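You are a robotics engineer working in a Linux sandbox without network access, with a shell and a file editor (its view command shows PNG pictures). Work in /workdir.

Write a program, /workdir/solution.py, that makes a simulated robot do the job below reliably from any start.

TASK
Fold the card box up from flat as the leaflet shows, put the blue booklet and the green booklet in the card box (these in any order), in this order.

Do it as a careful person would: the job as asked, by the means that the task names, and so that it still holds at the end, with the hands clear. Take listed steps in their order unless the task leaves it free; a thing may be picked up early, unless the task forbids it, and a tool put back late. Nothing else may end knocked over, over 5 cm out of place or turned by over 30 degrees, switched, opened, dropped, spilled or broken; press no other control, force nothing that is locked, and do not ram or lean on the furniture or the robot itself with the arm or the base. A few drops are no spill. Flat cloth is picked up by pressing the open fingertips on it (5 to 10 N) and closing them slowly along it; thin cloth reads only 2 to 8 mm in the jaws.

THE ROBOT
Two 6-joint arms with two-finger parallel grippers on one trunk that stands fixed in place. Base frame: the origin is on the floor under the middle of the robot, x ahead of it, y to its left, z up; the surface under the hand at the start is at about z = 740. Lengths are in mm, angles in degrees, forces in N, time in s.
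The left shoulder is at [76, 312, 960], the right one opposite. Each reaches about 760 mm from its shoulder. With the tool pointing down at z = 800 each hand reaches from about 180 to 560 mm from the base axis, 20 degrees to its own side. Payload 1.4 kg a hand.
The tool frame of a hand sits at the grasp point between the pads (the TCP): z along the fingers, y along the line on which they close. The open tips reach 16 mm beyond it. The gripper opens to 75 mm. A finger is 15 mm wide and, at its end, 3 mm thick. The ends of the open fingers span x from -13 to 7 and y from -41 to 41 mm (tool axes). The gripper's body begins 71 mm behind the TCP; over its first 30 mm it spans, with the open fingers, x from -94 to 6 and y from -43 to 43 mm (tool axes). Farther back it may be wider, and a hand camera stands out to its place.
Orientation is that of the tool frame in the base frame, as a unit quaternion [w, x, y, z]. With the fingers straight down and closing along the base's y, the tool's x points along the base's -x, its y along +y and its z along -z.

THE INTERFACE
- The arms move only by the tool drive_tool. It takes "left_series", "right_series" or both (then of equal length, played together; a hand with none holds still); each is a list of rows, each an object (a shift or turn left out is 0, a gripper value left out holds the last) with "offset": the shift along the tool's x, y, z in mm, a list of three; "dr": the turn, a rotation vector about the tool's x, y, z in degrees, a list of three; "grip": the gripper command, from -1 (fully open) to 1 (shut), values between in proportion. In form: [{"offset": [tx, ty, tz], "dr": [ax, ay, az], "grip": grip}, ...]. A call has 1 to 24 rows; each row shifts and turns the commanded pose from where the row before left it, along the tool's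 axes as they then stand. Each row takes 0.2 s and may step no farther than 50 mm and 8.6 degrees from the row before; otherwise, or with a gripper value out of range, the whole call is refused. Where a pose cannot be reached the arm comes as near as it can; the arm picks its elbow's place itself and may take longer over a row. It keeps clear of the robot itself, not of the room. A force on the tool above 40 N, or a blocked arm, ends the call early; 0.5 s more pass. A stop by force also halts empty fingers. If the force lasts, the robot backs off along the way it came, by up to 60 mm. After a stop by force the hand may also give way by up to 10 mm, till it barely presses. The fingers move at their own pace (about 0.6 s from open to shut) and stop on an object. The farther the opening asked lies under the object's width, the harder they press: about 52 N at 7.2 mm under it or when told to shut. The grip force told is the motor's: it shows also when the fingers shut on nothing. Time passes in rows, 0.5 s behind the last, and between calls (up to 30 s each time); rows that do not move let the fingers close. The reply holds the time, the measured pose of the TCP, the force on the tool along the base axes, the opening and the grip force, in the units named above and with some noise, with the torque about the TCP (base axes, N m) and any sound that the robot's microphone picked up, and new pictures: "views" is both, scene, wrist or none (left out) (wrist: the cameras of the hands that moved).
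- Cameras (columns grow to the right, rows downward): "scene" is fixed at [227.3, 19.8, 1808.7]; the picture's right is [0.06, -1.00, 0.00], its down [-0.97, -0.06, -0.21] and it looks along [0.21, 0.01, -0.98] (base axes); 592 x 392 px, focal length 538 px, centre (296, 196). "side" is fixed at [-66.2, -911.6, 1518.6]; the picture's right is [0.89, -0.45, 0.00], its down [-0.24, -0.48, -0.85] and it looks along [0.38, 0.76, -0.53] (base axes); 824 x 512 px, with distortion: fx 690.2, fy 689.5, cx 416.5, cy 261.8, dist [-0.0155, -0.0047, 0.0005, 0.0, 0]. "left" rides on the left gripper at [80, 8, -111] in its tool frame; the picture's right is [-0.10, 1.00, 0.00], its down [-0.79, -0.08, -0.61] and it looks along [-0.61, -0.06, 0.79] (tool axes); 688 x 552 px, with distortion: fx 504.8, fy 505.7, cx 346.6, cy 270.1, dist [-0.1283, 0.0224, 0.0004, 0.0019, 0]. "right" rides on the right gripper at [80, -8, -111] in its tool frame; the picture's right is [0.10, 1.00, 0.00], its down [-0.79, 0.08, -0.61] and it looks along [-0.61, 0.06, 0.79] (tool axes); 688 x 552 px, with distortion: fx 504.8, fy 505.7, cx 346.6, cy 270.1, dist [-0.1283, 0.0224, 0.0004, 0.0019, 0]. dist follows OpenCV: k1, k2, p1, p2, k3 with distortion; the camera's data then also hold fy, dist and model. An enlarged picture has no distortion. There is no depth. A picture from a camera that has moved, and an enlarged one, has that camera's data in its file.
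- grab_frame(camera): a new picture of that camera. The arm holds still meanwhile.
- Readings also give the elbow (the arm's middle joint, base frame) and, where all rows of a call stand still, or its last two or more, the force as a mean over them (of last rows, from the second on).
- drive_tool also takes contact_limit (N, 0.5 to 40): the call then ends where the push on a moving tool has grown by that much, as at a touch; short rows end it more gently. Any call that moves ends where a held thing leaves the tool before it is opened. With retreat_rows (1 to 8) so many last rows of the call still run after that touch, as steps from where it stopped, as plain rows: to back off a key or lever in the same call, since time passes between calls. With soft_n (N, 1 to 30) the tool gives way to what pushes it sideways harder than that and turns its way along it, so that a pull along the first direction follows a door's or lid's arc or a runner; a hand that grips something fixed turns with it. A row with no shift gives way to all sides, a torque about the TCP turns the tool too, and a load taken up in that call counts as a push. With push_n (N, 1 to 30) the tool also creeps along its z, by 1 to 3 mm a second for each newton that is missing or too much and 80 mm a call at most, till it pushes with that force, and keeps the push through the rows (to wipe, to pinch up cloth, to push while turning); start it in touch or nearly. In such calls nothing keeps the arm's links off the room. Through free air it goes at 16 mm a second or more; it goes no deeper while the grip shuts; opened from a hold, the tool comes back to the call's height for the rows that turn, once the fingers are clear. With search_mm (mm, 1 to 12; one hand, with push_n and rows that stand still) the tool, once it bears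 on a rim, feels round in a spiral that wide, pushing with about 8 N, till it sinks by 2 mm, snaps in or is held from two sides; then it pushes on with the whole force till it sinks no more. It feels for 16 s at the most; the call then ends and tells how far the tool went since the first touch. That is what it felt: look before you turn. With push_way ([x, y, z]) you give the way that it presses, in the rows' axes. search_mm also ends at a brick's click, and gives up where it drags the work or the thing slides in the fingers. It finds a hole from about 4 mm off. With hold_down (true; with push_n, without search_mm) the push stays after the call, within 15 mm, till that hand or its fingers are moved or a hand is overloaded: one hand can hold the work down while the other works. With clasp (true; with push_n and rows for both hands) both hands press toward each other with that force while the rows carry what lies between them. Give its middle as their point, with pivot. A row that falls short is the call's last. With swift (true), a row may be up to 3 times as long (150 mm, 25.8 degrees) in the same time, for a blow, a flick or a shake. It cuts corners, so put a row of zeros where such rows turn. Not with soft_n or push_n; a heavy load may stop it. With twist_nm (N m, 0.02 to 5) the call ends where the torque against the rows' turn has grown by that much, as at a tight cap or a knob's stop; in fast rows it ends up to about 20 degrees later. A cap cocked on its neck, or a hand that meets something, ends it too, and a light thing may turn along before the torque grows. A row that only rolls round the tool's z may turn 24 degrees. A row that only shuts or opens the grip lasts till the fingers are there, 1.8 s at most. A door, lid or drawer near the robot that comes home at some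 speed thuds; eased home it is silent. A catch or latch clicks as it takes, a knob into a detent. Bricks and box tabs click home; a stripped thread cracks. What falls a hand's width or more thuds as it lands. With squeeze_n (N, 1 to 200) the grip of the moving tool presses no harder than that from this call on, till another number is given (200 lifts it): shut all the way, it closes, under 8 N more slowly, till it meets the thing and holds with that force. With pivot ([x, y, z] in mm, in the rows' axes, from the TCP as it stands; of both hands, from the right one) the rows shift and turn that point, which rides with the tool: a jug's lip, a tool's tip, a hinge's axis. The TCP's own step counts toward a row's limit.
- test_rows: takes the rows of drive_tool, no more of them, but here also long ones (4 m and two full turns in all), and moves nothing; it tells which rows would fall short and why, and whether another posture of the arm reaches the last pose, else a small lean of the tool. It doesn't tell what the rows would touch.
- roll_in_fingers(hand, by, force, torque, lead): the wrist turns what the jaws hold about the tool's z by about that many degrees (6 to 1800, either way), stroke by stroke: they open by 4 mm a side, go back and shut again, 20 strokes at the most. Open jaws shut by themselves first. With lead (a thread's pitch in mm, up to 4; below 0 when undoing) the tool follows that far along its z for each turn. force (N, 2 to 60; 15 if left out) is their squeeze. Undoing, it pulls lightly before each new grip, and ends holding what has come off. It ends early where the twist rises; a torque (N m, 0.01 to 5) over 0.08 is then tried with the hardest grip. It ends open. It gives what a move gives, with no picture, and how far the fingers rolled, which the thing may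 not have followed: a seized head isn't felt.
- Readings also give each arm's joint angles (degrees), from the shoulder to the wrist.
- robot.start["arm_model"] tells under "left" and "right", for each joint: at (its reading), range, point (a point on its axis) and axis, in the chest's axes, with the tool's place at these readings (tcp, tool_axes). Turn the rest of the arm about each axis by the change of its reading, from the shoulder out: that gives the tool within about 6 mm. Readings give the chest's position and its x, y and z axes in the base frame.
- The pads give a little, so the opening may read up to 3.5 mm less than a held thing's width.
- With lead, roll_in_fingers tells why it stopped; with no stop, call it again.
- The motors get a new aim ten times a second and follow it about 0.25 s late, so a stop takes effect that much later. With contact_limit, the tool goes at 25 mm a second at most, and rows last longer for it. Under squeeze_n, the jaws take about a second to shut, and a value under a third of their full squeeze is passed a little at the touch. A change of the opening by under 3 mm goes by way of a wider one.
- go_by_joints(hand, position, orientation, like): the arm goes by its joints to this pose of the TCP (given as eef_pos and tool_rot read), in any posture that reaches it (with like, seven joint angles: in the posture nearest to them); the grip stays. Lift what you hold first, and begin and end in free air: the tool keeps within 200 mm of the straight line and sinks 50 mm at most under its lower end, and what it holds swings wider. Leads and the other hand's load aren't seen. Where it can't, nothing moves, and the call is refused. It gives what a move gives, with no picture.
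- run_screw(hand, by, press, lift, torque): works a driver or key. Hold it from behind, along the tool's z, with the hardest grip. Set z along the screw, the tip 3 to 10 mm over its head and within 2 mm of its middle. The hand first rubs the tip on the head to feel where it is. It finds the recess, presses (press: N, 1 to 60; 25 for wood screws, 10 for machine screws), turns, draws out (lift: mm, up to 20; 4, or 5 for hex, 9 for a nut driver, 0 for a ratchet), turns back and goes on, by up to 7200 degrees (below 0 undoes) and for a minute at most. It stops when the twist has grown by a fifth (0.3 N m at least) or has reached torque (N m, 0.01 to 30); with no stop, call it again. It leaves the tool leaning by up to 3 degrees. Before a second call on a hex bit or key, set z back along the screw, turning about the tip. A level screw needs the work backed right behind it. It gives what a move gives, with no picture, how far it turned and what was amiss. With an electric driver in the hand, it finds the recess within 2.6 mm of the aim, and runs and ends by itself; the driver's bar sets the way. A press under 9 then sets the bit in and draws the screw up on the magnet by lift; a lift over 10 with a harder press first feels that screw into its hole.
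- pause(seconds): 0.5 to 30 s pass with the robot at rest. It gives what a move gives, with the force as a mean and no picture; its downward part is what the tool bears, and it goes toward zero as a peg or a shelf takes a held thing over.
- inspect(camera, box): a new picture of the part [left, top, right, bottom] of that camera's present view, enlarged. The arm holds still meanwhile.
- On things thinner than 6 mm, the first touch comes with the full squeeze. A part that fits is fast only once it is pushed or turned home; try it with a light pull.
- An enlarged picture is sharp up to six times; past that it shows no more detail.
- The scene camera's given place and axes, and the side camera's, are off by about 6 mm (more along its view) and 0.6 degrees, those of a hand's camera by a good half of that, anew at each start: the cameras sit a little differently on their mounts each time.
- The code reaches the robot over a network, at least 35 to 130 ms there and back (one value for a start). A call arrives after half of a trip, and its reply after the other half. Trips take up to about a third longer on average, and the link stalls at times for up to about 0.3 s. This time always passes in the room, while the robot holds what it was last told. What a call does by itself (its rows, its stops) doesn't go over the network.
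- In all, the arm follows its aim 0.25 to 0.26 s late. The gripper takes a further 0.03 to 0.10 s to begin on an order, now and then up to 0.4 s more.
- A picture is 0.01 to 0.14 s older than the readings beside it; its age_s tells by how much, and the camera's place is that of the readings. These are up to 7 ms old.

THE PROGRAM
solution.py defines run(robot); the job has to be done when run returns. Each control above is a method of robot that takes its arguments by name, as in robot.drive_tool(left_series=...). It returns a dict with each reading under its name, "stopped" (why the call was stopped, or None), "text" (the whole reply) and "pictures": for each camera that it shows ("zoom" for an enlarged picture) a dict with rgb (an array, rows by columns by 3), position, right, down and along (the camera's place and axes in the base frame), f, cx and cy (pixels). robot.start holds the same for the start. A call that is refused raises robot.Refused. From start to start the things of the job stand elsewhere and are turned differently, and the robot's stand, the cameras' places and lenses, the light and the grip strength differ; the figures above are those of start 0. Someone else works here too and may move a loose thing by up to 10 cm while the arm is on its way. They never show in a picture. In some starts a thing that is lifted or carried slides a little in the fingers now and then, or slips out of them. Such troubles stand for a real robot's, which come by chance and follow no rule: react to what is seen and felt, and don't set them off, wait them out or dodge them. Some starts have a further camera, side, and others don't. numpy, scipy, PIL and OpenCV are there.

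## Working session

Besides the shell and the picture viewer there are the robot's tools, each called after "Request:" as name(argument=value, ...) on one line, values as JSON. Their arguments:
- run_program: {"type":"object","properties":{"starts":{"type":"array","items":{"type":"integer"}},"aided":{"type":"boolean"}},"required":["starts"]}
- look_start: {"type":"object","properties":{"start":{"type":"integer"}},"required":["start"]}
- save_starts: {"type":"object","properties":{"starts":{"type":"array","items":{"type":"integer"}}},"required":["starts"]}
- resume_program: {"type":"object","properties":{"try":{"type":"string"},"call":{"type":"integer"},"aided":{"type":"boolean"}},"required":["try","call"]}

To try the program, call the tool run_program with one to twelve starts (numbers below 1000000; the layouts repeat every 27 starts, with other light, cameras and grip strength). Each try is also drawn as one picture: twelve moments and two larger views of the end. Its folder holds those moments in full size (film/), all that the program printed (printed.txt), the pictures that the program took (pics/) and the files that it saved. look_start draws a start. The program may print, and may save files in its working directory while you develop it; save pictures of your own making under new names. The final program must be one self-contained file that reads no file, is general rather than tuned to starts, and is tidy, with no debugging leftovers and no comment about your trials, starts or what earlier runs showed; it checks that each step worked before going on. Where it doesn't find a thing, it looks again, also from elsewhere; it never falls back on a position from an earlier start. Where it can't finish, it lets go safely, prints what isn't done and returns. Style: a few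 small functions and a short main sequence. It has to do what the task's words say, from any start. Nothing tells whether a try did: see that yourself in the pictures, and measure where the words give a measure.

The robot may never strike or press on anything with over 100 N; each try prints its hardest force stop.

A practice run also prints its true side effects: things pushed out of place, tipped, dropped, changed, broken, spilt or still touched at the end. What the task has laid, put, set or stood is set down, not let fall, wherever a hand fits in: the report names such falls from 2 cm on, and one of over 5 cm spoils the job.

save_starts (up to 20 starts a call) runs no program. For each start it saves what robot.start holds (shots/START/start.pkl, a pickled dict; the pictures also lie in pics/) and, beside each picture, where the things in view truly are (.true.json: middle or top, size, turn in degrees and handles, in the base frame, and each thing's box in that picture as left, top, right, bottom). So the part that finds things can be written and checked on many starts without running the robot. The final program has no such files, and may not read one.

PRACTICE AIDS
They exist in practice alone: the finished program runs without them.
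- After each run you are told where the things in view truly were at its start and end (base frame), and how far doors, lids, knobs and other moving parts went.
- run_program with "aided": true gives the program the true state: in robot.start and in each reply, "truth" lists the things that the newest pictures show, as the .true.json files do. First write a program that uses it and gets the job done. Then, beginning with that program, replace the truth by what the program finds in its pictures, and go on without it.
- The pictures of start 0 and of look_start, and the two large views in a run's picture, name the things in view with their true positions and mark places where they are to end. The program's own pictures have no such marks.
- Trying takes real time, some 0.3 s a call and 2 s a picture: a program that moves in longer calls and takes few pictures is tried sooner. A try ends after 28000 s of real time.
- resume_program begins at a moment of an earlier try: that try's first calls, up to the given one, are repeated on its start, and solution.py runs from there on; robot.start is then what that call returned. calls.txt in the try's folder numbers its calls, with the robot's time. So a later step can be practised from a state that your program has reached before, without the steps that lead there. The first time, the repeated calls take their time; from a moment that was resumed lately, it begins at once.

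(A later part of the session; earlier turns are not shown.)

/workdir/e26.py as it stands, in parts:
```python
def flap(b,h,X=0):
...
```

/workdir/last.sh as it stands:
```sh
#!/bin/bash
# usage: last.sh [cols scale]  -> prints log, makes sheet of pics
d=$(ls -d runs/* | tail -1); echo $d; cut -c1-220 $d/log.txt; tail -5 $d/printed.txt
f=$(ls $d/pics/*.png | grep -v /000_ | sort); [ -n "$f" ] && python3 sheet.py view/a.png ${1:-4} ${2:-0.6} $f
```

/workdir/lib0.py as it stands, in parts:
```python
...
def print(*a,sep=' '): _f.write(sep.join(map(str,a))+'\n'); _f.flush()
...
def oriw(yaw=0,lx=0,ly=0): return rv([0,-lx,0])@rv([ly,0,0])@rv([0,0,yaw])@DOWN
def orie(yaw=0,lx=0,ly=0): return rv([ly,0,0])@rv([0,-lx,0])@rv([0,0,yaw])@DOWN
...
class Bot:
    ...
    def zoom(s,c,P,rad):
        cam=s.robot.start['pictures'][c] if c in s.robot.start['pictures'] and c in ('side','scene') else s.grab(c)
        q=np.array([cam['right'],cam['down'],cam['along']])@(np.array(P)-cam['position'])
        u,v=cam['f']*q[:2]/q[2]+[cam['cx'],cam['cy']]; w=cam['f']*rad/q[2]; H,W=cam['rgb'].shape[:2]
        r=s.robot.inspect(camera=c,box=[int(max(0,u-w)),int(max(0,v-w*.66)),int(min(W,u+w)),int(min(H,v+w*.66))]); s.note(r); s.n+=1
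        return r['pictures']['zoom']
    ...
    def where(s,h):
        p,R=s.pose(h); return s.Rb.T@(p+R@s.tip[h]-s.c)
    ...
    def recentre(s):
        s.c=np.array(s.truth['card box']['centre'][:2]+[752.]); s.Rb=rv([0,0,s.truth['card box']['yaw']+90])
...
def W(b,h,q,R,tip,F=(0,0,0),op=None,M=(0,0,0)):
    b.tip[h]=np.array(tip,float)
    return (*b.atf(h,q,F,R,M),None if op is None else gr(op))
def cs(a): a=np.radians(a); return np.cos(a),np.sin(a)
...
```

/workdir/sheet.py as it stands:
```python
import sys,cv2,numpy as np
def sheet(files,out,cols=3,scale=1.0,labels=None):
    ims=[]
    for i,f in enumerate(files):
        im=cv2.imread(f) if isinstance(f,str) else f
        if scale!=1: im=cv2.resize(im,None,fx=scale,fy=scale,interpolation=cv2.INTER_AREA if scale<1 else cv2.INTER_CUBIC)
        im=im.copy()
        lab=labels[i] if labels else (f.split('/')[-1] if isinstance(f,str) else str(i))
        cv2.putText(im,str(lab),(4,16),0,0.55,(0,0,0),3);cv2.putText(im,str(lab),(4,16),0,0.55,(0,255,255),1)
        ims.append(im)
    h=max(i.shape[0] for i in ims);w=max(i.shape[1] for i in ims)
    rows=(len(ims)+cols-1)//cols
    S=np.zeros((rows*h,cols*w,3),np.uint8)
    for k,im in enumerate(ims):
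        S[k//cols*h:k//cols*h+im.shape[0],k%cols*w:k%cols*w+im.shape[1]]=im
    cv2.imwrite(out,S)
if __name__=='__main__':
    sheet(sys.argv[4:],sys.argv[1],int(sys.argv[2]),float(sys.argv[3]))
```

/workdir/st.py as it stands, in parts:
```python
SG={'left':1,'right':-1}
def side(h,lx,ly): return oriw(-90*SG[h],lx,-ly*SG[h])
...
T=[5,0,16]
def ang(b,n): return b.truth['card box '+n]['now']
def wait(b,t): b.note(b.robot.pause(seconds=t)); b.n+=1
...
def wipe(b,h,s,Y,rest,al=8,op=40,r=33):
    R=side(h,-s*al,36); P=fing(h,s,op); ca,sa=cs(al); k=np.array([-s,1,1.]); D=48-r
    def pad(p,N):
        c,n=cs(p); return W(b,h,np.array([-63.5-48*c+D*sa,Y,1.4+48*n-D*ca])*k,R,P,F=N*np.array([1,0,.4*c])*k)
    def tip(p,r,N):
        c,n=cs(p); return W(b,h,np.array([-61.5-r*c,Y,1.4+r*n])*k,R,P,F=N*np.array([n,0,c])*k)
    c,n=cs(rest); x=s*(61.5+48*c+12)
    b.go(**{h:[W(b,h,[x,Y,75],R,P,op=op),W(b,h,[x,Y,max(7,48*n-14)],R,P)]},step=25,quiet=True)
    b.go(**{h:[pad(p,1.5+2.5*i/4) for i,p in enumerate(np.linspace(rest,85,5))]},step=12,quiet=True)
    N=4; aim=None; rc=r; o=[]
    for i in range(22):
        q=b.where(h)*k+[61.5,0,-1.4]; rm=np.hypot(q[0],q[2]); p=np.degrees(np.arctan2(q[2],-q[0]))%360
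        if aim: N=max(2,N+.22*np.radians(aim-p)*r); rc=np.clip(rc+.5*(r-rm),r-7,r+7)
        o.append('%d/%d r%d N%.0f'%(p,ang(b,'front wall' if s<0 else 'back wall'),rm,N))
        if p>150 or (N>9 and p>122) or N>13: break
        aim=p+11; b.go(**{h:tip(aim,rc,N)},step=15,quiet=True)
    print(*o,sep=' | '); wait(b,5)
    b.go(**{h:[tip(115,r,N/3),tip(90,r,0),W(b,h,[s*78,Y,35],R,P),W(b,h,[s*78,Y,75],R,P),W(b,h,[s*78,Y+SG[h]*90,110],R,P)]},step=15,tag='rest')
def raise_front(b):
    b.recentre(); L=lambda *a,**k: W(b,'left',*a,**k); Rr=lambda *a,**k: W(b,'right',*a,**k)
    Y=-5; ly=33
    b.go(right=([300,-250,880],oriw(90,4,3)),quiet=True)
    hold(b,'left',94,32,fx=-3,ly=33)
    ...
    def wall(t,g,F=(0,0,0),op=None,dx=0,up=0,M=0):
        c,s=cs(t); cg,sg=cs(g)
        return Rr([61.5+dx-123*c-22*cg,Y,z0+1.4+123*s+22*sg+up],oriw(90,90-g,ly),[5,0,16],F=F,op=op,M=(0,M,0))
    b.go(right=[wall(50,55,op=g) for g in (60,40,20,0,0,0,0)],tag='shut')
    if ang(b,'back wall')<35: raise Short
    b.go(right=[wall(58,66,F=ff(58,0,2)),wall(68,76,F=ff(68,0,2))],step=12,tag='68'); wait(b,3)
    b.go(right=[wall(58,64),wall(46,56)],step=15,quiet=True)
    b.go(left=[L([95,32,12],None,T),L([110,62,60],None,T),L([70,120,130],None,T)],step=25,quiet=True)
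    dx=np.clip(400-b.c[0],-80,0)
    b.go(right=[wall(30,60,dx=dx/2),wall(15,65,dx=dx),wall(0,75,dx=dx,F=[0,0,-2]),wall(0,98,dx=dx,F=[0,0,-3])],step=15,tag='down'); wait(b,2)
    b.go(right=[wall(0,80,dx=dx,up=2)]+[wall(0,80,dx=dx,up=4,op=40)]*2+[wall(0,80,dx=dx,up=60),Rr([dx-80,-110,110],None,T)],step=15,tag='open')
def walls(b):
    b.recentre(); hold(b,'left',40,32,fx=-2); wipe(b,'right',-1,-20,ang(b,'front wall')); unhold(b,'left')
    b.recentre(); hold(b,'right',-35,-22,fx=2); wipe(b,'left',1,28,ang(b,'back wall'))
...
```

```bash
cd /workdir; ./last.sh 3 0.5 | sed 's/ l[bf]e=[0-9]*//g'
```

```text
runs/041_start2
2  r [1 -208 0] e [2 2 4] F [0 -1 1] op 0  rfe=79 bw=59 fw=72 rbe=76 box 0 0 1 y4 t0
3  r [0 -193 0] e [-1 -24 1] F [-1 -6 0] op 0  rfe=79 bw=59 fw=72 rbe=76 box 0 0 1 y4 t0
4 flick r [3 -158 47] e [0 -2 1] F [2 0 -1] op 0  rfe=79 bw=59 fw=72 rbe=76 box 0 0 1 y4 t0
5  r [0 -141 65] e [1 4 3] F [1 0 -1] op 0  rfe=79 bw=59 fw=72 rbe=76 box 0 0 1 y4 t0
6  r [0 -108 77] e [1 1 5] F [0 -1 0] op 0  rfe=79 bw=59 fw=72 rbe=76 box 0 0 1 y4 t0
7  r [-2 -108 75] e [0 3 4] F [-1 0 0] op 50  rfe=79 bw=59 fw=72 rbe=76 box 0 0 1 y4 t0
8  r [-4 -109 31] e [-1 2 1] F [-1 0 0] op 50  rfe=79 bw=59 fw=72 rbe=76 box 0 0 1 y4 t0
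9  r [-3 -94 30] e [1 2 3] F [2 0 -1] op 50  rfe=79 bw=59 fw=72 rbe=76 box 0 0 1 y4 t0
10  r [-5 -82 31] e [0 2 2] F [-4 -1 1] op 50  rfe=79 bw=59 fw=72 rbe=83 box 0 0 1 y4 t0
13  r [-6 -82 27] e [-2 2 2] F [1 -1 -1] op 50  rfe=79 bw=60 fw=72 rbe=85 box 0 0 1 y4 t0
14  r [-6 -81 26] e [-3 2 4] F [0 0 1] op 48  rfe=79 bw=58 fw=72 rbe=88 box 0 0 1 y4 t0
17  r [-5 -83 24] e [-3 1 5] F [-3 -1 1] op 43  rfe=79 bw=58 fw=72 rbe=89 box 0 0 1 y4 t0
18  r [-2 -86 21] e [-1 1 6] F [1 1 0] op 40  rfe=79 bw=58 fw=72 rbe=93 box 0 0 1 y4 t0
21  r [1 -89 14] e [2 2 5] F [2 1 0] op 32  rfe=79 bw=58 fw=72 rbe=93 box 0 0 1 y4 t0
22  r [-1 -93 11] e [0 4 3] F [1 0 0] op 24  rfe=79 bw=58 fw=72 rbe=91 box 0 0 1 y4 t0
23  r [-3 -95 8] e [-1 3 0] F [0 -1 -1] op 12  rfe=79 bw=58 fw=72 rbe=89 box 0 0 1 y4 t0
24  r [-2 -93 9] e [-1 4 1] F [1 0 -1] op 0  rfe=79 bw=58 fw=72 rbe=89 box 1 0 1 y4 t0
27  r [1 -100 18] e [1 1 2] F [0 -1 0] op 24  rfe=77 bw=58 fw=72 rbe=81 box 1 0 1 y4 t0
28  r [0 -101 90] e [0 0 0] F [0 0 -1] op 24  rfe=77 bw=58 fw=72 rbe=76 box 1 0 1 y4 t0
```

```bash
cd /workdir; cat > e27.py <<'E'
def main(robot):
    b=Bot(robot); b.recentre(); b.only='right'; h='right'; sy=-1; X=0
    b.cmd['left']=W(b,'left',[0,25,3],side('left',0,36),T,F=[0,0,-12])[:2]
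    def at(u,z,l,op=0,fu=0,fz=0,lx=0,s=-1):   # inner finger's tip
        return W(b,h,[X,sy*u,z],orie(0,lx,-l*sy),[5,s*sy*op/2,16],F=[0,-sy*fu,fz],op=op)
    def go(*w,step=15,**k): b.go(**{h:list(w)},step=step,**k)
    go(at(150,100,0),step=30,quiet=True)
    for k in (dict(lx=10),dict(lx=0,op=40,s=1)):
        l=6 if 'op' in k else 0
        go(at(216,60,l,**k),at(216,14,l,**k),step=30,quiet=True); go(at(209,0,l,fz=-2,**k),step=4); z0=b.where(h)[2]
        go(at(195,z0,l,fu=5,fz=-1.5,**k),step=4)
        for u,z in ((193,12),(191,24),(186,36),(179,48),(170,58)):
            go(at(u,z0+z,l,fu=5,fz=.5,**k),step=12)
            if z==24: b.zoom('side',b.c+[0,sy*150,20],100)
E
cat lib0.py st.py e27.py > solution.py
```

```text
(no output)
```

Request:
resume_program(try="039_start2", call=68, aided=true)

```text
start 2: the program ran to its end; ended at 172 s after 21 calls; force stops 0; side effects: order box is still touched; picture: runs/042_start2/film.png
truly, at the start (base frame, mm): card box middle [416.0, 18.0, 753.0], turned -90.0 degrees; blue booklet middle [472.0, 320.0, 763.0], turned -59.0 degrees; card box inside top [420.0, 18.0, 755.0], turned -90.0 degrees; green booklet middle [397.0, -329.0, 762.0], turned 54.0 degrees; card box right front ear middle [332.0, -100.0, 753.0], turned to 0.0 degrees (shut 90.0, open 0.0); card box left front ear middle [331.0, 134.0, 753.0], turned to 0.0 degrees (shut 90.0, open 0.0); card box right outer wall middle [417.0, -100.0, 753.0], turned to 0.0 degrees (shut 90.0, open 0.0); card box right wall top middle [417.0, -127.0, 753.0], turned to 0.0 degrees (shut 90.0, open 0.0); card box front wall middle [330.0, 17.0, 753.0], turned to -0.0 degrees (shut 90.0, open 0.0); card box left outer wall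 middle [415.0, 135.0, 753.0], turned to 0.0 degrees (shut 90.0, open 0.0); card box left wall top middle [415.0, 163.0, 753.0], turned to 0.0 degrees (shut 90.0, open 0.0); card box right inner wall middle [417.0, -154.0, 753.0], turned to 0.0 degrees (shut 90.0, open 0.0); card box left inner wall middle [415.0, 189.0, 753.0], turned to 0.0 degrees (shut 90.0, open 0.0); blue work board middle [406.0, 18.0, 746.0], turned -90.0 degrees; card box right back ear middle [501.0, -99.0, 753.0], turned to 0.0 degrees (shut 90.0, open 0.0); card box left back ear middle [500.0, 135.0, 753.0], turned to 0.0 degrees (shut 90.0, open 0.0)
truly, at the end (base frame, mm): card box middle [408.0, 20.0, 753.0], turned -86.0 degrees; blue booklet middle [472.0, 320.0, 763.0], turned -59.0 degrees; card box inside top [412.0, 21.0, 755.0], turned -86.0 degrees; green booklet middle [397.0, -330.0, 762.0], turned 54.0 degrees; blue work board middle [406.0, 18.0, 746.0], turned -90.0 degrees; card box right back ear middle [466.0, -72.0, 786.0], turned to 76.0 degrees (shut 90.0, open 0.0); card box right front ear middle [372.0, -77.0, 783.0], turned to 79.7 degrees (shut 90.0, open 0.0); card box left back ear middle [452.0, 120.0, 786.0], turned to 77.2 degrees (shut 90.0, open 0.0); card box right outer wall middle [417.0, -97.0, 754.0], turned to 0.1 degrees (shut 90.0, open 0.0); card box back wall middle [482.0, 26.0, 774.0], turned to 59.8 degrees (shut 90.0, open 0.0); card box left front ear middle [358.0, 115.0, 783.0], turned to 71.7 degrees (shut 90.0, open 0.0); card box right wall top middle [419.0, -124.0, 754.0], turned to -0.2 degrees (shut 90.0, open 0.0); card box front wall middle [340.0, 15.0, 777.0], turned to 72.6 degrees (shut 90.0, open 0.0); card box left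 outer wall middle [400.0, 138.0, 753.0], turned to 0.0 degrees (shut 90.0, open 0.0); card box right inner wall middle [421.0, -151.0, 754.0], turned to -0.1 degrees (shut 90.0, open 0.0); card box left wall top middle [398.0, 165.0, 754.0], turned to 1.3 degrees (shut 90.0, open 0.0)
truly, parts that move: card box right front ear turns from 90 (shut) to 0 (open) degrees: 0 at the start, 0 to 79.8 on the way, 79.7 at the end; card box left front ear turns from 90 (shut) to 0 (open) degrees: 0 at the start, 0 to 71.7 on the way, 71.7 at the end; card box right outer wall turns from 90 (shut) to 0 (open) degrees: 0 at the start, 0 to 7.2 on the way, 0.1 at the end; card box right wall top turns from 90 (shut) to 0 (open) degrees: 0 at the start, -0.2 to 6.6 on the way, -0.2 at the end; card box front wall turns from 90 (shut) to 0 (open) degrees: -0 at the start, -0 to 72.6 on the way, 72.6 at the end; card box left outer wall turns from 90 (shut) to 0 (open) degrees: 0 at the start, 0 to 0 on the way, 0 at the end; card box left wall top turns from 90 (shut) to 0 (open) degrees: 0 at the start, 0 to 1.3 on the way, 1.3 at the end; card box right inner wall turns from 90 (shut) to 0 (open) degrees: 0 at the start, -0.1 to 5.8 on the way, -0.1 at the end
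```

```bash
cd /workdir; ./last.sh 2 0.6
```

```text
runs/042_start2
3  r [-2 -209 -1] e [2 1 3] F [-4 -1 2] op 0  rfe=79 rbe=76 box 0 0 1 y4 t0
4  r [-2 -193 -1] e [-1 -24 0] F [-1 -6 3] op 0  rfe=79 rbe=76 box 0 0 1 y4 t0
5  r [-1 -192 11] e [-4 -26 -5] F [0 -6 -2] op 0  rfe=79 rbe=76 row=3 rwt=3 riw=3 box 0 0 1 y4 t0
6  r [-1 -190 23] e [-4 -26 -5] F [0 -4 -1] op 0  rfe=79 rbe=76 row=7 rwt=6 riw=5 box 0 0 1 y4 t0
9  r [-1 -160 38] e [-5 -3 -2] F [0 -1 -2] op 0  rfe=79 rbe=76 box 0 0 1 y4 t0
10  r [6 -152 51] e [1 -2 -2] F [2 1 -2] op 0  rfe=79 rbe=76 box 0 0 1 y4 t0
11  r [6 -141 61] e [1 -1 -2] F [0 0 0] op 0  rfe=79 rbe=76 box 0 0 1 y4 t0
13  r [1 -210 0] e [2 0 5] F [-3 -2 2] op 40  rfe=79 rbe=76 box 0 0 1 y4 t0
14  r [0 -190 1] e [-1 -22 0] F [-2 -7 1] op 40  rfe=79 rbe=76 box 0 0 1 y4 t0
15  r [0 -190 10] e [-1 -24 -7] F [0 -5 -2] op 40  rfe=79 rbe=76 row=3 rwt=1 box 0 0 1 y4 t0
16  r [0 -188 23] e [-1 -24 -6] F [-1 -4 0] op 40  rfe=79 rbe=76 row=7 rwt=6 riw=5 box 0 0 1 y4 t0
19  r [0 -161 38] e [-3 -3 -2] F [1 1 0] op 40  rfe=79 rbe=76 box 0 0 1 y4 t0
20  r [4 -152 50] e [1 -1 -2] F [0 1 0] op 40  rfe=79 rbe=76 box 0 0 1 y4 t0
21  r [4 -143 61] e [1 -1 -2] F [1 -1 0] op 40  rfe=79 rbe=76 box 0 0 1 y4 t0
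```

```bash
cd /workdir; cat runs/023*/log.txt | sed 's/array//g' | cut -c1-250
```

```text
4  l [-1 43 2] e [41 -32 44] F [-1 0 16] op 0   box 0 0 1 y0 t0
lean lx15 [-1 -191 -1] (np.float64(19.4), ([-1, -189, 19])) (np.float64(19.0), ([-1, -189, 20])) (np.float64(0.7), ([-4, -174, 30])) (np.float64(0.7), ([-3, -165, 14]))  box 0 0 1 y0 t0
lean lx0 [-1 -191 0] (np.float64(21.5), ([-1, -189, 22])) (np.float64(23.6), ([0, -187, 23])) (np.float64(26.3), ([0, -185, 26])) (np.float64(13.0), ([0, -182, 7])) row=4 rwt=3 riw=3 box 0 0 1 y0 t0
lean lx30 [-4 -191 -3] (np.float64(20.2), ([-4, -188, 16])) (np.float64(27.2), ([-3, -184, 19])) (np.float64(31.6), ([-3, -179, 24])) (np.float64(22.5), ([-5, -171, 6])) row=8 rwt=4 riw=4 box 0 1 1 y0 t0
roll 10>-20 yaw0 [-4 -191 0] (np.float64(22.4), ([-3, -188, 19])) (np.float64(20.5), ([-5, -190, 27])) (np.float64(18.4), ([-3, -191, 25])) (np.float64(7.0), ([-2, -190, 11])) rwt=4 riw=4 box 0 0 1 y0 t0
roll 0>30 yaw0 [-2 -190 1] (np.float64(22.8), ([-2, -188, 20])) (np.float64(36.7), ([3, -182, 25])) (np.float64(35.8), ([-1, -179, 28])) (np.float64(23.5), ([-2, -174, 9])) row=8 rwt=5 riw=4 box 0 0 1 y0 t0
roll 10>-20 yaw10 [-2 -192 0] (np.float64(21.5), ([-1, -190, 19])) (np.float64(0.2), ([-1, -170, 24])) (np.float64(0.2), ([0, -173, 31])) (np.float64(0.0), ([1, -165, 13]))  box 0 0 1 y0 t0
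roll 0>30 yaw10 [-2 -193 1] (np.float64(18.2), ([-2, -191, 19])) (np.float64(0.9), ([6, -170, 29])) (np.float64(0.9), ([-5, -177, 29])) (np.float64(0.9), ([-6, -168, 14])) riw=0 box 0 0 1 y0 t0
roll 10>-20 yaw-10 [-3 -191 0] (np.float64(19.3), ([-3, -189, 19])) (np.float64(22.4), ([-4, -188, 25])) (np.float64(24.2), ([-3, -187, 27])) (np.float64(8.4), ([-3, -188, 11])) rwt=4 riw=4 box 0 0 1 y1 t0
roll 0>30 yaw-10 [0 -190 1] (np.float64(23.6), ([0, -187, 21])) (np.float64(29.1), ([3, -186, 24])) (np.float64(35.8), ([-1, -179, 28])) (np.float64(26.9), ([-2, -170, 10])) row=10 rwt=5 riw=5 box 0 1 1 y1 t0
```

View /workdir/view/a.png

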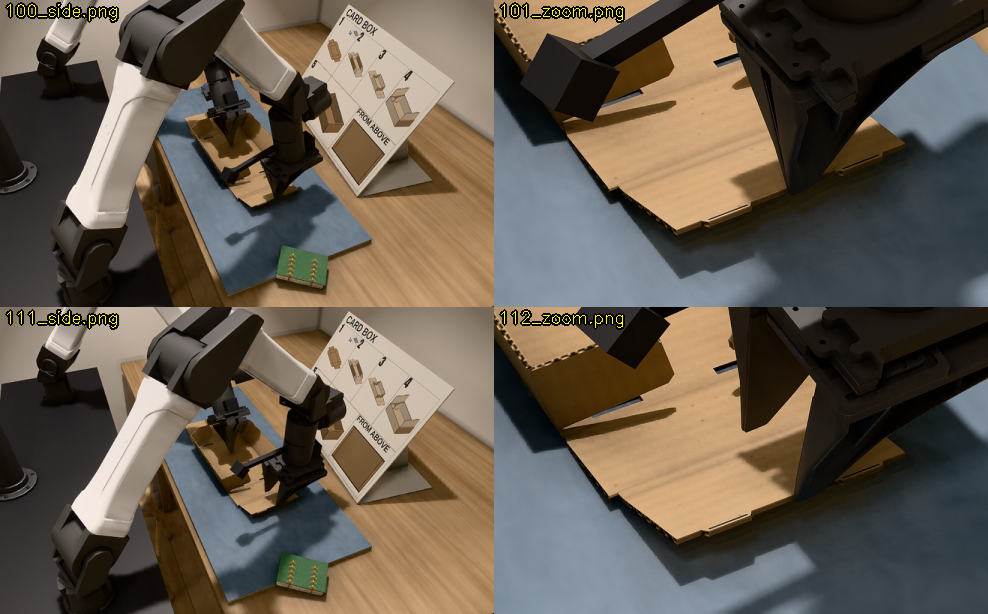

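```bash
cd /workdir
python3 sheet.py view/a.png 2 0.7 start0/pics/000_right.png shots/3/pics/000_left.png
```

```text
(no output)
```

View /workdir/view/a.png

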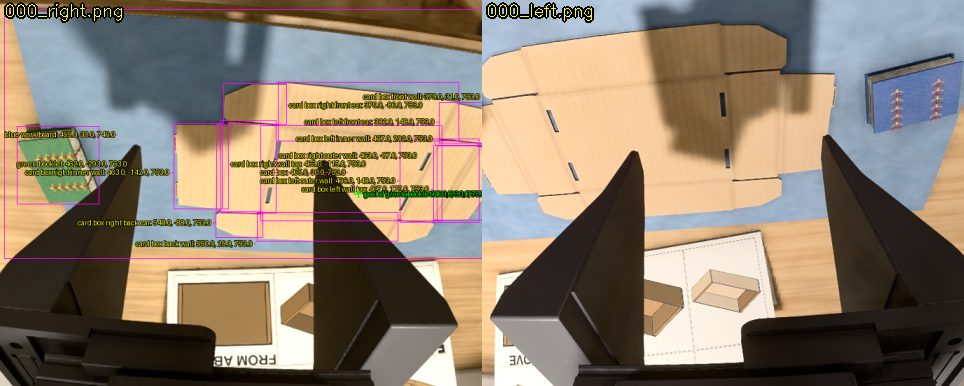

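```bash
cd /workdir; python3 - <<'E'
import numpy as np,cv2
K=np.array([[504.8,0,346.6],[0,505.7,270.1],[0,0,1]]);D=np.array([-0.1283,0.0224,0.0004,0.0019,0])
R=np.array([[-0.10,1,0],[-0.79,-0.08,-0.61],[-0.61,-0.06,0.79]]);c=np.array([80,8,-111.])
for p in [(220,217),(14,454),(231,521),(110,450),(490,196),(680,400),(515,440)]:
    u=cv2.undistortPoints(np.array([[p]],float),K,D)[0,0]; d=R.T@[*u,1]; print(p,(c+d*(7-80)/d[0]).round(1))
E
cat > e28.py <<'E'
def wallat(b,h,s,Y,g,r=20,up=0,F=(0,0,0),op=None,ly=36,dx=0):
    c,n=cs(g); return W(b,h,[s*(61.5+r*c)+dx,Y,1.4+r*n+up],side(h,s*(g-90),ly),T,F=F,op=op)
def flap(b,h,A,s,YA):
    sy=SG[h]; X=s*25
    def at(u,z,l,op=0,fu=0,fz=0):   # inner finger's tip
        return W(b,h,[X,sy*u,z],oriw(0,0,-l*sy),[0,-sy*op/2,16],F=[0,-sy*fu,fz],op=op)
    def out(u,z,l,op,fu=0,fz=0):   # outer finger's tip
        return W(b,h,[X,sy*u,z],oriw(0,0,-l*sy),[0,sy*op/2,16],F=[0,-sy*fu,fz],op=op)
    def go(*w,step=15,**k): b.go(**{h:list(w)},step=step,**k)
    go(at(150,100,10),at(214,70,45),at(214,14,45),step=30,quiet=True)
    b.go(**{A:wallat(b,A,s,YA,80,up=35)},step=15,tag='lift')
    go(at(210,10,45),at(180,10,45)); b.zoom('side',b.c+[0,sy*120,30],150)
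    b.go(**{A:[wallat(b,A,s,YA,90),wallat(b,A,s,YA,90,F=[0,0,-8])],h:[at(176,15,45),at(172,30,45,fu=1,fz=1)]},step=15,tag='lower')
    go(at(158,50,45,fu=1.5,fz=1)); go(at(135,62,50,fu=2)); go(at(115,68,55,fu=2)); go(at(115,68,55,25,fu=2),*[at(115,68,55,50,fu=2)]*3)
    b.zoom('side',b.c+[0,sy*80,30],120)
    go(out(119,29,55,50,2,-1)); go(out(105,28,55,50,3,-2)); go(out(96,28,55,50,4,-2)); b.zoom('side',b.c+[0,sy*80,30],120)
    go(out(96,28,40,50,4,-3)); go(out(96,28,30,48,4,-4)); b.zoom('side',b.c+[0,sy*80,30],120)
    go(out(96,26,20,44,3,-4)); go(out(96,24,10,40,2,-4)); b.zoom('side',b.c+[0,sy*80,30],120)
    go(out(96,20,0,32,1,-4)); go(out(96,16,0,24,0,-3)); go(*[out(96,16,0,12,0,-3)]*3);  go(*[out(95,16,0,0,0,-3)]*4)
    go(*[out(101,16,0,24)]*3); go(out(101,90,0,24)); b.zoom('side',b.c+[0,sy*80,30],120)
def main(robot):
    b=Bot(robot); b.recentre(); h='left'; s=1; Y=25
    b.cmd['left']=W(b,'left',[0,25,3],side('left',0,36),T,F=[0,0,-12])[:2]
    b.go(right=W(b,'right',[-20,-150,110],None or side('right',0,27),T),quiet=True)
    b.go(left=[W(b,h,[0,25,10],None,T),W(b,h,[10,40,75],None,T),wallat(b,h,s,Y,70,r=75,op=50),wallat(b,h,s,Y,70)],step=20,quiet=True)
    b.go(left=[wallat(b,h,s,Y,70,op=g) for g in (30,15,0,0,0)]+[wallat(b,h,s,Y,80)],tag='grip')
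    flap(b,'right','left',s,Y)
E
cat lib0.py st.py e28.py > solution.py
```

```text
(220, 217) [  7.  -36.5  13.6]
(14, 454) [  7.  -61.4 -63.8]
(231, 521) [  7.  -17.  -76.1]
(110, 450) [  7.  -41.7 -63. ]
(490, 196) [ 7.  41.5 12.3]
(680, 400) [  7.   58.6 -60.3]
(515, 440) [  7.   28.3 -64.9]
```

Request:
resume_program(try="039_start2", call=68, aided=true)

```text
start 2: the program ran to its end; ended at 183 s after 36 calls; force stops 0; side effects: order box back is still touched; picture: runs/043_start2/film.png
truly, at the start (base frame, mm): card box middle [416.0, 18.0, 753.0], turned -90.0 degrees; blue booklet middle [472.0, 320.0, 763.0], turned -59.0 degrees; card box inside top [420.0, 18.0, 755.0], turned -90.0 degrees; green booklet middle [397.0, -329.0, 762.0], turned 54.0 degrees; card box right front ear middle [332.0, -100.0, 753.0], turned to 0.0 degrees (shut 90.0, open 0.0); card box left front ear middle [331.0, 134.0, 753.0], turned to 0.0 degrees (shut 90.0, open 0.0); card box right outer wall middle [417.0, -100.0, 753.0], turned to 0.0 degrees (shut 90.0, open 0.0); card box right wall top middle [417.0, -127.0, 753.0], turned to 0.0 degrees (shut 90.0, open 0.0); card box front wall middle [330.0, 17.0, 753.0], turned to -0.0 degrees (shut 90.0, open 0.0); card box left outer wall middle [415.0, 135.0, 753.0], turned to 0.0 degrees (shut 90.0, open 0.0); card box left wall top middle [415.0, 163.0, 753.0], turned to 0.0 degrees (shut 90.0, open 0.0); card box right inner wall middle [417.0, -154.0, 753.0], turned to 0.0 degrees (shut 90.0, open 0.0); card box left inner wall middle [415.0, 189.0, 753.0], turned to 0.0 degrees (shut 90.0, open 0.0); blue work board middle [406.0, 18.0, 746.0], turned -90.0 degrees; card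 box right back ear middle [501.0, -99.0, 753.0], turned to 0.0 degrees (shut 90.0, open 0.0); card box left back ear middle [500.0, 135.0, 753.0], turned to 0.0 degrees (shut 90.0, open 0.0)
truly, at the end (base frame, mm): card box middle [408.0, 20.0, 754.0], turned -84.0 degrees; blue booklet middle [472.0, 320.0, 763.0], turned -59.0 degrees; card box inside top [412.0, 21.0, 756.0], turned -84.0 degrees; green booklet middle [397.0, -330.0, 762.0], turned 54.0 degrees; card box back wall middle [470.0, 27.0, 778.0], turned to 88.2 degrees (shut 90.0, open 0.0); card box left back ear middle [434.0, 119.0, 777.0], turned to 77.1 degrees (shut 90.0, open 0.0); card box right back ear middle [453.0, -72.0, 779.0], turned to 76.1 degrees (shut 90.0, open 0.0); blue work board middle [406.0, 18.0, 746.0], turned -90.0 degrees; card box right inner wall middle [422.0, -120.0, 785.0], turned to -0.2 degrees (shut 90.0, open 0.0); card box right front ear middle [374.0, -78.0, 785.0], turned to 79.8 degrees (shut 90.0, open 0.0); card box left outer wall middle [396.0, 137.0, 754.0], turned to 1.3 degrees (shut 90.0, open 0.0); card box right outer wall middle [419.0, -97.0, 755.0], turned to -1.3 degrees (shut 90.0, open 0.0); card box right wall top middle [422.0, -120.0, 758.0], turned to 91.2 degrees (shut 90.0, open 0.0); card box left front ear middle [354.0, 114.0, 783.0], turned to 71.6 degrees (shut 90.0, open 0.0); card box left wall top middle [393.0, 164.0, 754.0], turned to 1.2 degrees (shut 90.0, open 0.0); card box front wall middle [339.0, 14.0, 777.0], turned to 73.1 degrees (shut 90.0, open 0.0)
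truly, parts that move: card box right front ear turns from 90 (shut) to 0 (open) degrees: 0 at the start, 0 to 100.9 on the way, 79.8 at the end; card box left front ear turns from 90 (shut) to 0 (open) degrees: 0 at the start, 0 to 71.7 on the way, 71.6 at the end; card box right outer wall turns from 90 (shut) to 0 (open) degrees: 0 at the start, -8.6 to 25 on the way, -1.3 at the end; card box right wall top turns from 90 (shut) to 0 (open) degrees: 0 at the start, 0 to 158 on the way, 91.2 at the end; card box front wall turns from 90 (shut) to 0 (open) degrees: -0 at the start, -0 to 73.1 on the way, 73.1 at the end; card box left outer wall turns from 90 (shut) to 0 (open) degrees: 0 at the start, 0 to 1.8 on the way, 1.3 at the end; card box left wall top turns from 90 (shut) to 0 (open) degrees: 0 at the start, 0 to 1.3 on the way, 1.2 at the end; card box right inner wall turns from 90 (shut) to 0 (open) degrees: 0 at the start, -0.2 to 14.1 on the way, -0.2 at the end
```

```bash
cd /workdir; sed -i 's#grep -v /000_ #grep -v /000_ | grep "${3:-zoom}" #' last.sh; ./last.sh 3 0.5 | sed 's/ l[bf]e=[0-9]*//g'
```

```text
runs/043_start2
3 grip l [64 27 22] e [-1 2 1] F [4 0 -1] op 2  rfe=79 bw=77 fw=72 rbe=75 box 0 -1 2 y5 t1
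5 lift l [64 28 53] e [-1 3 -3] F [2 -1 -2] op 2  rfe=79 bw=63 fw=72 rbe=75 box 1 -1 18 y5 t15
6  r [25 -184 8] e [1 -4 -2] F [2 -3 -1] op 0  rfe=79 bw=64 fw=72 rbe=75 row=1 box 0 2 18 y5 t14
9 lower l [61 32 19] e [23 -11 28] F [2 0 9] op 2  rfe=79 bw=88 fw=72 rbe=75 row=16 rwt=9 riw=8 box 1 3 2 y5 t0
9 lower r [26 -172 30] e [2 -5 -5] F [0 -2 -2] op 0  rfe=79 bw=88 fw=72 rbe=75 row=16 rwt=9 riw=8 box 1 3 2 y5 t0
10  r [26 -157 49] e [2 -6 -7] F [2 -2 -1] op 0  rfe=79 bw=87 fw=72 rbe=76 row=20 rwt=21 riw=13 box 1 3 1 y5 t0
11  r [26 -142 55] e [3 -13 -10] F [0 -4 0] op 0  rfe=79 bw=87 fw=72 rbe=77 row=23 rwt=43 riw=13 box 0 3 1 y5 t0
12  r [26 -120 63] e [3 -10 -7] F [0 -3 0] op 0  rfe=79 bw=87 fw=72 rbe=78 row=25 rwt=76 riw=10 box 0 3 1 y5 t0
13  r [28 -113 74] e [4 -3 3] F [-2 -2 0] op 50  rfe=79 bw=87 fw=72 rbe=76 row=8 rwt=67 riw=5 box 0 4 1 y5 t0
16  r [28 -124 30] e [6 -9 1] F [0 -6 1] op 50  rfe=79 bw=87 fw=72 rbe=76 row=11 rwt=114 riw=7 box 0 4 1 y5 t0
17  r [28 -112 27] e [7 -12 3] F [1 -2 1] op 50  rfe=90 bw=88 fw=73 rbe=91 row=7 rwt=138 riw=5 box 0 4 1 y5 t0
18  r [27 -93 31] e [7 -6 5] F [-2 -1 2] op 50  rfe=98 bw=88 fw=73 rbe=100 row=9 rwt=144 riw=6 box 0 4 1 y5 t0
21  r [25 -87 30] e [4 -3 5] F [-3 -2 1] op 50  rfe=99 bw=88 fw=73 rbe=102 row=9 rwt=147 riw=6 box 0 4 1 y5 t0
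22  r [25 -85 29] e [4 -2 8] F [0 -1 3] op 48  rfe=99 bw=88 fw=73 rbe=101 row=8 rwt=147 riw=6 box 0 4 1 y5 t0
25  r [25 -83 27] e [2 1 9] F [-3 -2 2] op 44  rfe=99 bw=88 fw=73 rbe=102 row=7 rwt=149 riw=6 box 0 4 1 y5 t0
26  r [25 -82 25] e [1 5 11] F [2 1 1] op 40  rfe=100 bw=88 fw=73 rbe=102 row=6 rwt=152 riw=6 box 0 4 1 y5 t0
29  r [26 -84 21] e [1 7 13] F [4 4 3] op 32  rfe=100 bw=88 fw=73 rbe=110 row=3 rwt=155 riw=6 box 0 4 1 y5 t0
30  r [26 -85 19] e [2 12 12] F [-1 0 3] op 24  rfe=100 bw=88 fw=73 rbe=114 rwt=158 riw=6 box 0 4 1 y5 t0
31  r [26 -90 19] e [2 8 11] F [1 2 3] op 12  rfe=99 bw=88 fw=73 rbe=101 rwt=157 riw=6 box 0 4 1 y5 t0
32  r [28 -88 25] e [4 9 18] F [2 2 5] op 2  rfe=93 bw=87 fw=73 low=1 rbe=94 row=-8 rwt=151 riw=14 box 1 0 4 y6 t2
33  r [25 -98 20] e [0 3 4] F [-2 0 1] op 24  rfe=79 bw=88 fw=73 rbe=82 rwt=91 box 0 0 2 y6 t1
34  r [25 -100 88] e [0 1 -2] F [-4 -1 -1] op 24  rfe=79 bw=88 fw=73 rbe=76 rwt=91 box 0 0 2 y6 t1
```

```bash
cd /workdir
python3 - <<'E'
s=open('e28.py').read()
a=s.index("    b.go(**{A:[wallat(b,A,s,YA,90)"); e=s.index("def main")
s=s[:a]+'''    b.go(**{A:[wallat(b,A,s,YA,72),wallat(b,A,s,YA,70,F=[0,0,-8])],h:[at(177,15,45),at(174,26,45,fu=.5,fz=1)]},step=15,tag='lower')
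    go(at(165,43,45,fu=1,fz=1)); go(at(152,59,45,fu=1,fz=1)); go(at(135,72,45,fu=1.5,fz=.5)); go(at(135,72,45,25,fu=1.5),*[at(135,72,45,50,fu=1.5)]*3,quiet=True)
    go(at(115,81,45,50,fu=2)); go(at(96,83,45,50,fu=2.5)); b.zoom('side',b.c+[0,sy*80,30],120)
    b.go(**{A:wallat(b,A,s,YA,90,F=[0,0,-8])},step=15,tag='upright')
    go(at(78,82,45,50,fu=2.5,fz=-1)); go(at(65,71,40,50,fu=2,fz=-2)); go(at(57,55,30,48,fu=1,fz=-3)); b.zoom('side',b.c+[0,sy*80,30],120)
    go(out(96,26,20,44,1,-4)); go(out(96,24,10,40,1,-4)); b.zoom('side',b.c+[0,sy*80,30],120)
    go(out(96,20,0,32,1,-4)); go(out(96,16,0,24,0,-3)); b.zoom('side',b.c+[0,sy*80,30],120); go(*[out(96,16,0,12,0,-3)]*3);  go(*[out(95,16,0,0,0,-3)]*4)
    go(*[out(101,16,0,24)]*3); go(out(101,90,0,24)); b.zoom('side',b.c+[0,sy*80,30],120)
'''+s[e:]
open('e28.py','w').write(s)
E
cat lib0.py st.py e28.py > solution.py
```

```text
(no output)
```

Request:
resume_program(try="039_start2", call=68, aided=true)

```text
start 2: the program ran to its end; ended at 185 s after 37 calls; force stops 0; side effects: order box back is still touched; picture: runs/044_start2/film.png
truly, at the start (base frame, mm): card box middle [416.0, 18.0, 753.0], turned -90.0 degrees; blue booklet middle [472.0, 320.0, 763.0], turned -59.0 degrees; card box inside top [420.0, 18.0, 755.0], turned -90.0 degrees; green booklet middle [397.0, -329.0, 762.0], turned 54.0 degrees; card box right front ear middle [332.0, -100.0, 753.0], turned to 0.0 degrees (shut 90.0, open 0.0); card box left front ear middle [331.0, 134.0, 753.0], turned to 0.0 degrees (shut 90.0, open 0.0); card box right outer wall middle [417.0, -100.0, 753.0], turned to 0.0 degrees (shut 90.0, open 0.0); card box right wall top middle [417.0, -127.0, 753.0], turned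 to 0.0 degrees (shut 90.0, open 0.0); card box front wall middle [330.0, 17.0, 753.0], turned to -0.0 degrees (shut 90.0, open 0.0); card box left outer wall middle [415.0, 135.0, 753.0], turned to 0.0 degrees (shut 90.0, open 0.0); card box left wall top middle [415.0, 163.0, 753.0], turned to 0.0 degrees (shut 90.0, open 0.0); card box right inner wall middle [417.0, -154.0, 753.0], turned to 0.0 degrees (shut 90.0, open 0.0); card box left inner wall middle [415.0, 189.0, 753.0], turned to 0.0 degrees (shut 90.0, open 0.0); blue work board middle [406.0, 18.0, 746.0], turned -90.0 degrees; card box right back ear middle [501.0, -99.0, 753.0], turned to 0.0 degrees (shut 90.0, open 0.0); card box left back ear middle [500.0, 135.0, 753.0], turned to 0.0 degrees (shut 90.0, open 0.0)
truly, at the end (base frame, mm): card box middle [411.0, 23.0, 753.0], turned -86.0 degrees; blue booklet middle [472.0, 320.0, 763.0], turned -59.0 degrees; card box inside top [415.0, 24.0, 755.0], turned -86.0 degrees; green booklet middle [397.0, -330.0, 762.0], turned 54.0 degrees; card box back wall middle [473.0, 28.0, 778.0], turned to 89.5 degrees (shut 90.0, open 0.0); card box right inner wall middle [419.0, -84.0, 813.0], turned to 61.9 degrees (shut 90.0, open 0.0); card box left back ear middle [440.0, 122.0, 777.0], turned to 77.1 degrees (shut 90.0, open 0.0); card box right wall top middle [421.0, -100.0, 794.0], turned to 24.8 degrees (shut 90.0, open 0.0); card box right back ear middle [453.0, -65.0, 777.0], turned to 86.6 degrees (shut 90.0, open 0.0); card box right outer wall middle [419.0, -85.0, 772.0], turned to 51.2 degrees (shut 90.0, open 0.0); blue work board middle [406.0, 18.0, 746.0], turned -90.0 degrees; card box right front ear middle [378.0, -74.0, 781.0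], turned to 79.8 degrees (shut 90.0, open 0.0); card box left outer wall middle [403.0, 141.0, 754.0], turned to 0.1 degrees (shut 90.0, open 0.0); card box left front ear middle [363.0, 118.0, 781.0], turned to 71.6 degrees (shut 90.0, open 0.0); card box left wall top middle [401.0, 168.0, 754.0], turned to 1.2 degrees (shut 90.0, open 0.0); card box front wall middle [345.0, 18.0, 777.0], turned to 78.0 degrees (shut 90.0, open 0.0)
truly, parts that move: card box right front ear turns from 90 (shut) to 0 (open) degrees: 0 at the start, 0 to 99.2 on the way, 79.8 at the end; card box left front ear turns from 90 (shut) to 0 (open) degrees: 0 at the start, 0 to 71.7 on the way, 71.6 at the end; card box right outer wall turns from 90 (shut) to 0 (open) degrees: 0 at the start, 0 to 90.7 on the way, 51.2 at the end; card box right wall top turns from 90 (shut) to 0 (open) degrees: 0 at the start, 0 to 52.4 on the way, 24.8 at the end; card box front wall turns from 90 (shut) to 0 (open) degrees: -0 at the start, -0 to 78 on the way, 78 at the end; card box left outer wall turns from 90 (shut) to 0 (open) degrees: 0 at the start, 0 to 0.1 on the way, 0.1 at the end; card box left wall top turns from 90 (shut) to 0 (open) degrees: 0 at the start, 0 to 1.3 on the way, 1.2 at the end; card box right inner wall turns from 90 (shut) to 0 (open) degrees: 0 at the start, 0 to 114.5 on the way, 61.9 at the end
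```

```bash
cd /workdir; ./last.sh 3 0.45 | sed 's/ l[bf]e=[0-9]*//g'
```

```text
runs/044_start2
3 grip l [64 26 23] e [-1 1 1] F [4 0 -1] op 2  rfe=79 bw=77 fw=72 rbe=75 box 0 -1 2 y5 t1
5 lift l [63 27 53] e [-2 2 -3] F [1 -1 -1] op 2  rfe=79 bw=63 fw=72 rbe=75 box 1 0 18 y5 t15
6  r [25 -184 8] e [0 -4 -2] F [2 -2 -1] op 0  rfe=79 bw=64 fw=72 rbe=75 box 1 2 18 y5 t14
9 lower l [70 31 17] e [7 -7 29] F [-4 2 7] op 2  rfe=79 bw=69 fw=72 rbe=75 row=14 rwt=8 riw=7 box 3 4 2 y4 t0
9 lower r [25 -175 26] e [0 -5 -5] F [1 -2 -1] op 0  rfe=79 bw=69 fw=72 rbe=75 row=14 rwt=8 riw=7 box 3 4 2 y4 t0
10  r [25 -165 44] e [1 -5 -5] F [-4 -1 1] op 0  rfe=79 bw=69 fw=72 rbe=75 row=23 rwt=10 riw=9 box 3 4 1 y4 t0
11  r [25 -153 60] e [1 -6 -5] F [0 -2 0] op 0  rfe=79 bw=69 fw=72 rbe=75 row=35 rwt=10 riw=9 box 3 4 2 y4 t0
12  r [26 -135 72] e [2 -6 -4] F [0 -2 -1] op 0  rfe=79 bw=69 fw=72 rbe=75 row=52 rwt=8 riw=6 box 3 4 1 y4 t0
14  r [26 -112 82] e [2 -3 -3] F [1 -1 -2] op 50  rfe=83 bw=69 fw=72 rbe=82 row=72 rwt=5 riw=4 box 3 4 1 y4 t0
15  r [26 -91 84] e [2 -2 -3] F [6 -1 -1] op 50  rfe=88 bw=69 fw=72 rbe=88 row=87 rwt=5 riw=4 box 3 4 1 y4 t0
18 upright l [64 30 20] e [25 -13 30] F [6 -2 7] op 2  rfe=88 bw=89 fw=72 rbe=89 row=87 rwt=5 riw=4 box 3 4 2 y4 t0
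19  r [25 -79 82] e [3 -7 0] F [0 -3 1] op 50  rfe=91 bw=89 fw=72 rbe=90 row=90 rwt=13 riw=10 box 3 4 1 y4 t0
20  r [25 -68 74] e [3 -5 8] F [-6 -3 3] op 50  rfe=95 bw=89 fw=72 rbe=90 row=90 rwt=34 riw=12 box 3 4 1 y4 t0
21  r [24 -61 64] e [3 -2 19] F [-4 -4 5] op 48  rfe=99 bw=89 fw=72 rbe=90 row=90 rwt=52 riw=17 box 3 4 1 y4 t0
24  r [24 -97 39] e [3 -2 24] F [-2 -4 7] op 44  rfe=97 bw=89 fw=73 rbe=90 row=90 rwt=44 riw=49 box 3 4 1 y4 t0
25  r [26 -91 37] e [3 2 24] F [1 -2 6] op 40  rfe=94 bw=89 fw=73 rbe=90 row=90 rwt=33 riw=74 box 3 4 1 y4 t0
28  r [26 -90 39] e [2 1 30] F [1 -1 9] op 33  rfe=92 bw=89 fw=74 rbe=89 row=90 rwt=25 riw=94 box 3 4 1 y4 t0
29  r [26 -90 38] e [3 7 31] F [-5 -4 9] op 26  rfe=89 bw=89 fw=75 rbe=89 row=89 rwt=20 riw=107 box 3 4 1 y4 t0
32  r [27 -87 38] e [3 10 31] F [-1 -1 9] op 22  rfe=89 bw=89 fw=76 rbe=89 row=89 rwt=20 riw=113 box 3 4 1 y4 t0
33  r [27 -83 39] e [3 13 31] F [1 1 9] op 19  rfe=89 bw=89 fw=77 rbe=89 row=89 rwt=25 riw=114 box 3 4 1 y4 t0
34  r [29 -93 36] e [3 8 20] F [-1 -2 4] op 24  rfe=89 bw=89 fw=77 rbe=89 row=88 rwt=33 riw=105 box 3 4 1 y4 t0
35  r [25 -100 89] e [0 1 -1] F [0 0 -2] op 24  rfe=79 bw=89 fw=78 rbe=86 row=51 rwt=24 riw=61 box 3 3 1 y4 t0
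```

View /workdir/view/a.png

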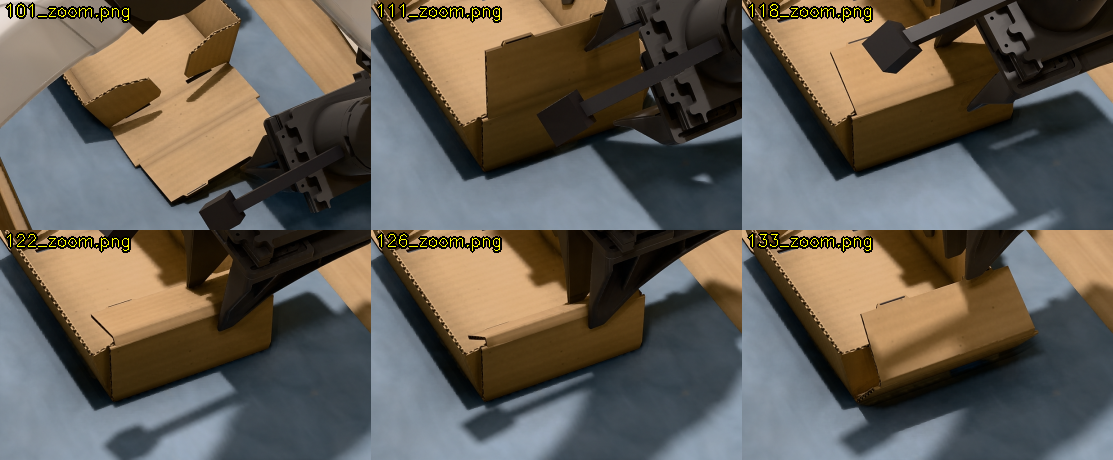

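```bash
cd /workdir
python3 - <<'E'
s=open('st.py').read()
a=s.index("    b.go(right=[wall(0,80,dx=dx,up=2)]"); e=s.index("def walls")
s=s[:a]+'''def wallat(b,h,s,Y,g,r=20,up=0,F=(0,0,0),op=None,ly=36,dx=0):
    c,n=cs(g); return W(b,h,[s*(61.5+r*c)+dx,Y,1.4+r*n+up],side(h,s*(g-90),ly),T,F=F,op=op)
'''+s[e:]
s=s.replace("""    print(*o,sep=' | '); wait(b,5)
""","""    print(*o,sep=' | ')
    for N in (10,14,18,24,30):
        q=b.where(h)*k+[61.5,0,-1.4]; rm=np.hypot(q[0],q[2]); p=np.degrees(np.arctan2(q[2],-q[0]))%360; rc=np.clip(rc+.5*(r-rm),r-7,r+7)
        b.go(**{h:tip(p+5,rc,N)},step=15,tag='N%d p%d r%d'%(N,p,rm))
    b.zoom('side',b.c+[0,0,20],170); wait(b,4)
""").replace("[tip(115,r,N/3),tip(90,r,0),W(b,h,[s*78,Y,35],R,P)","[tip(140,r,6),tip(115,r,2),tip(90,r,0),W(b,h,[s*78,Y,35],R,P)")
open('st.py','w').write(s)
E
cat > e29.py <<'E'
def main(robot):
    b=Bot(robot); raise_front(b); b.recentre(); Y=b.where('right')[1]
    b.go(right=wallat(b,'right',-1,Y,75,r=22,ly=33,F=[0,0,-12]),step=15,tag='anchor')
    wipe(b,'left',1,45,ang(b,'back wall')); b.zoom('side',b.c+[0,0,20],170)
E
cat lib0.py st.py e29.py > solution.py
```

```text
(no output)
```

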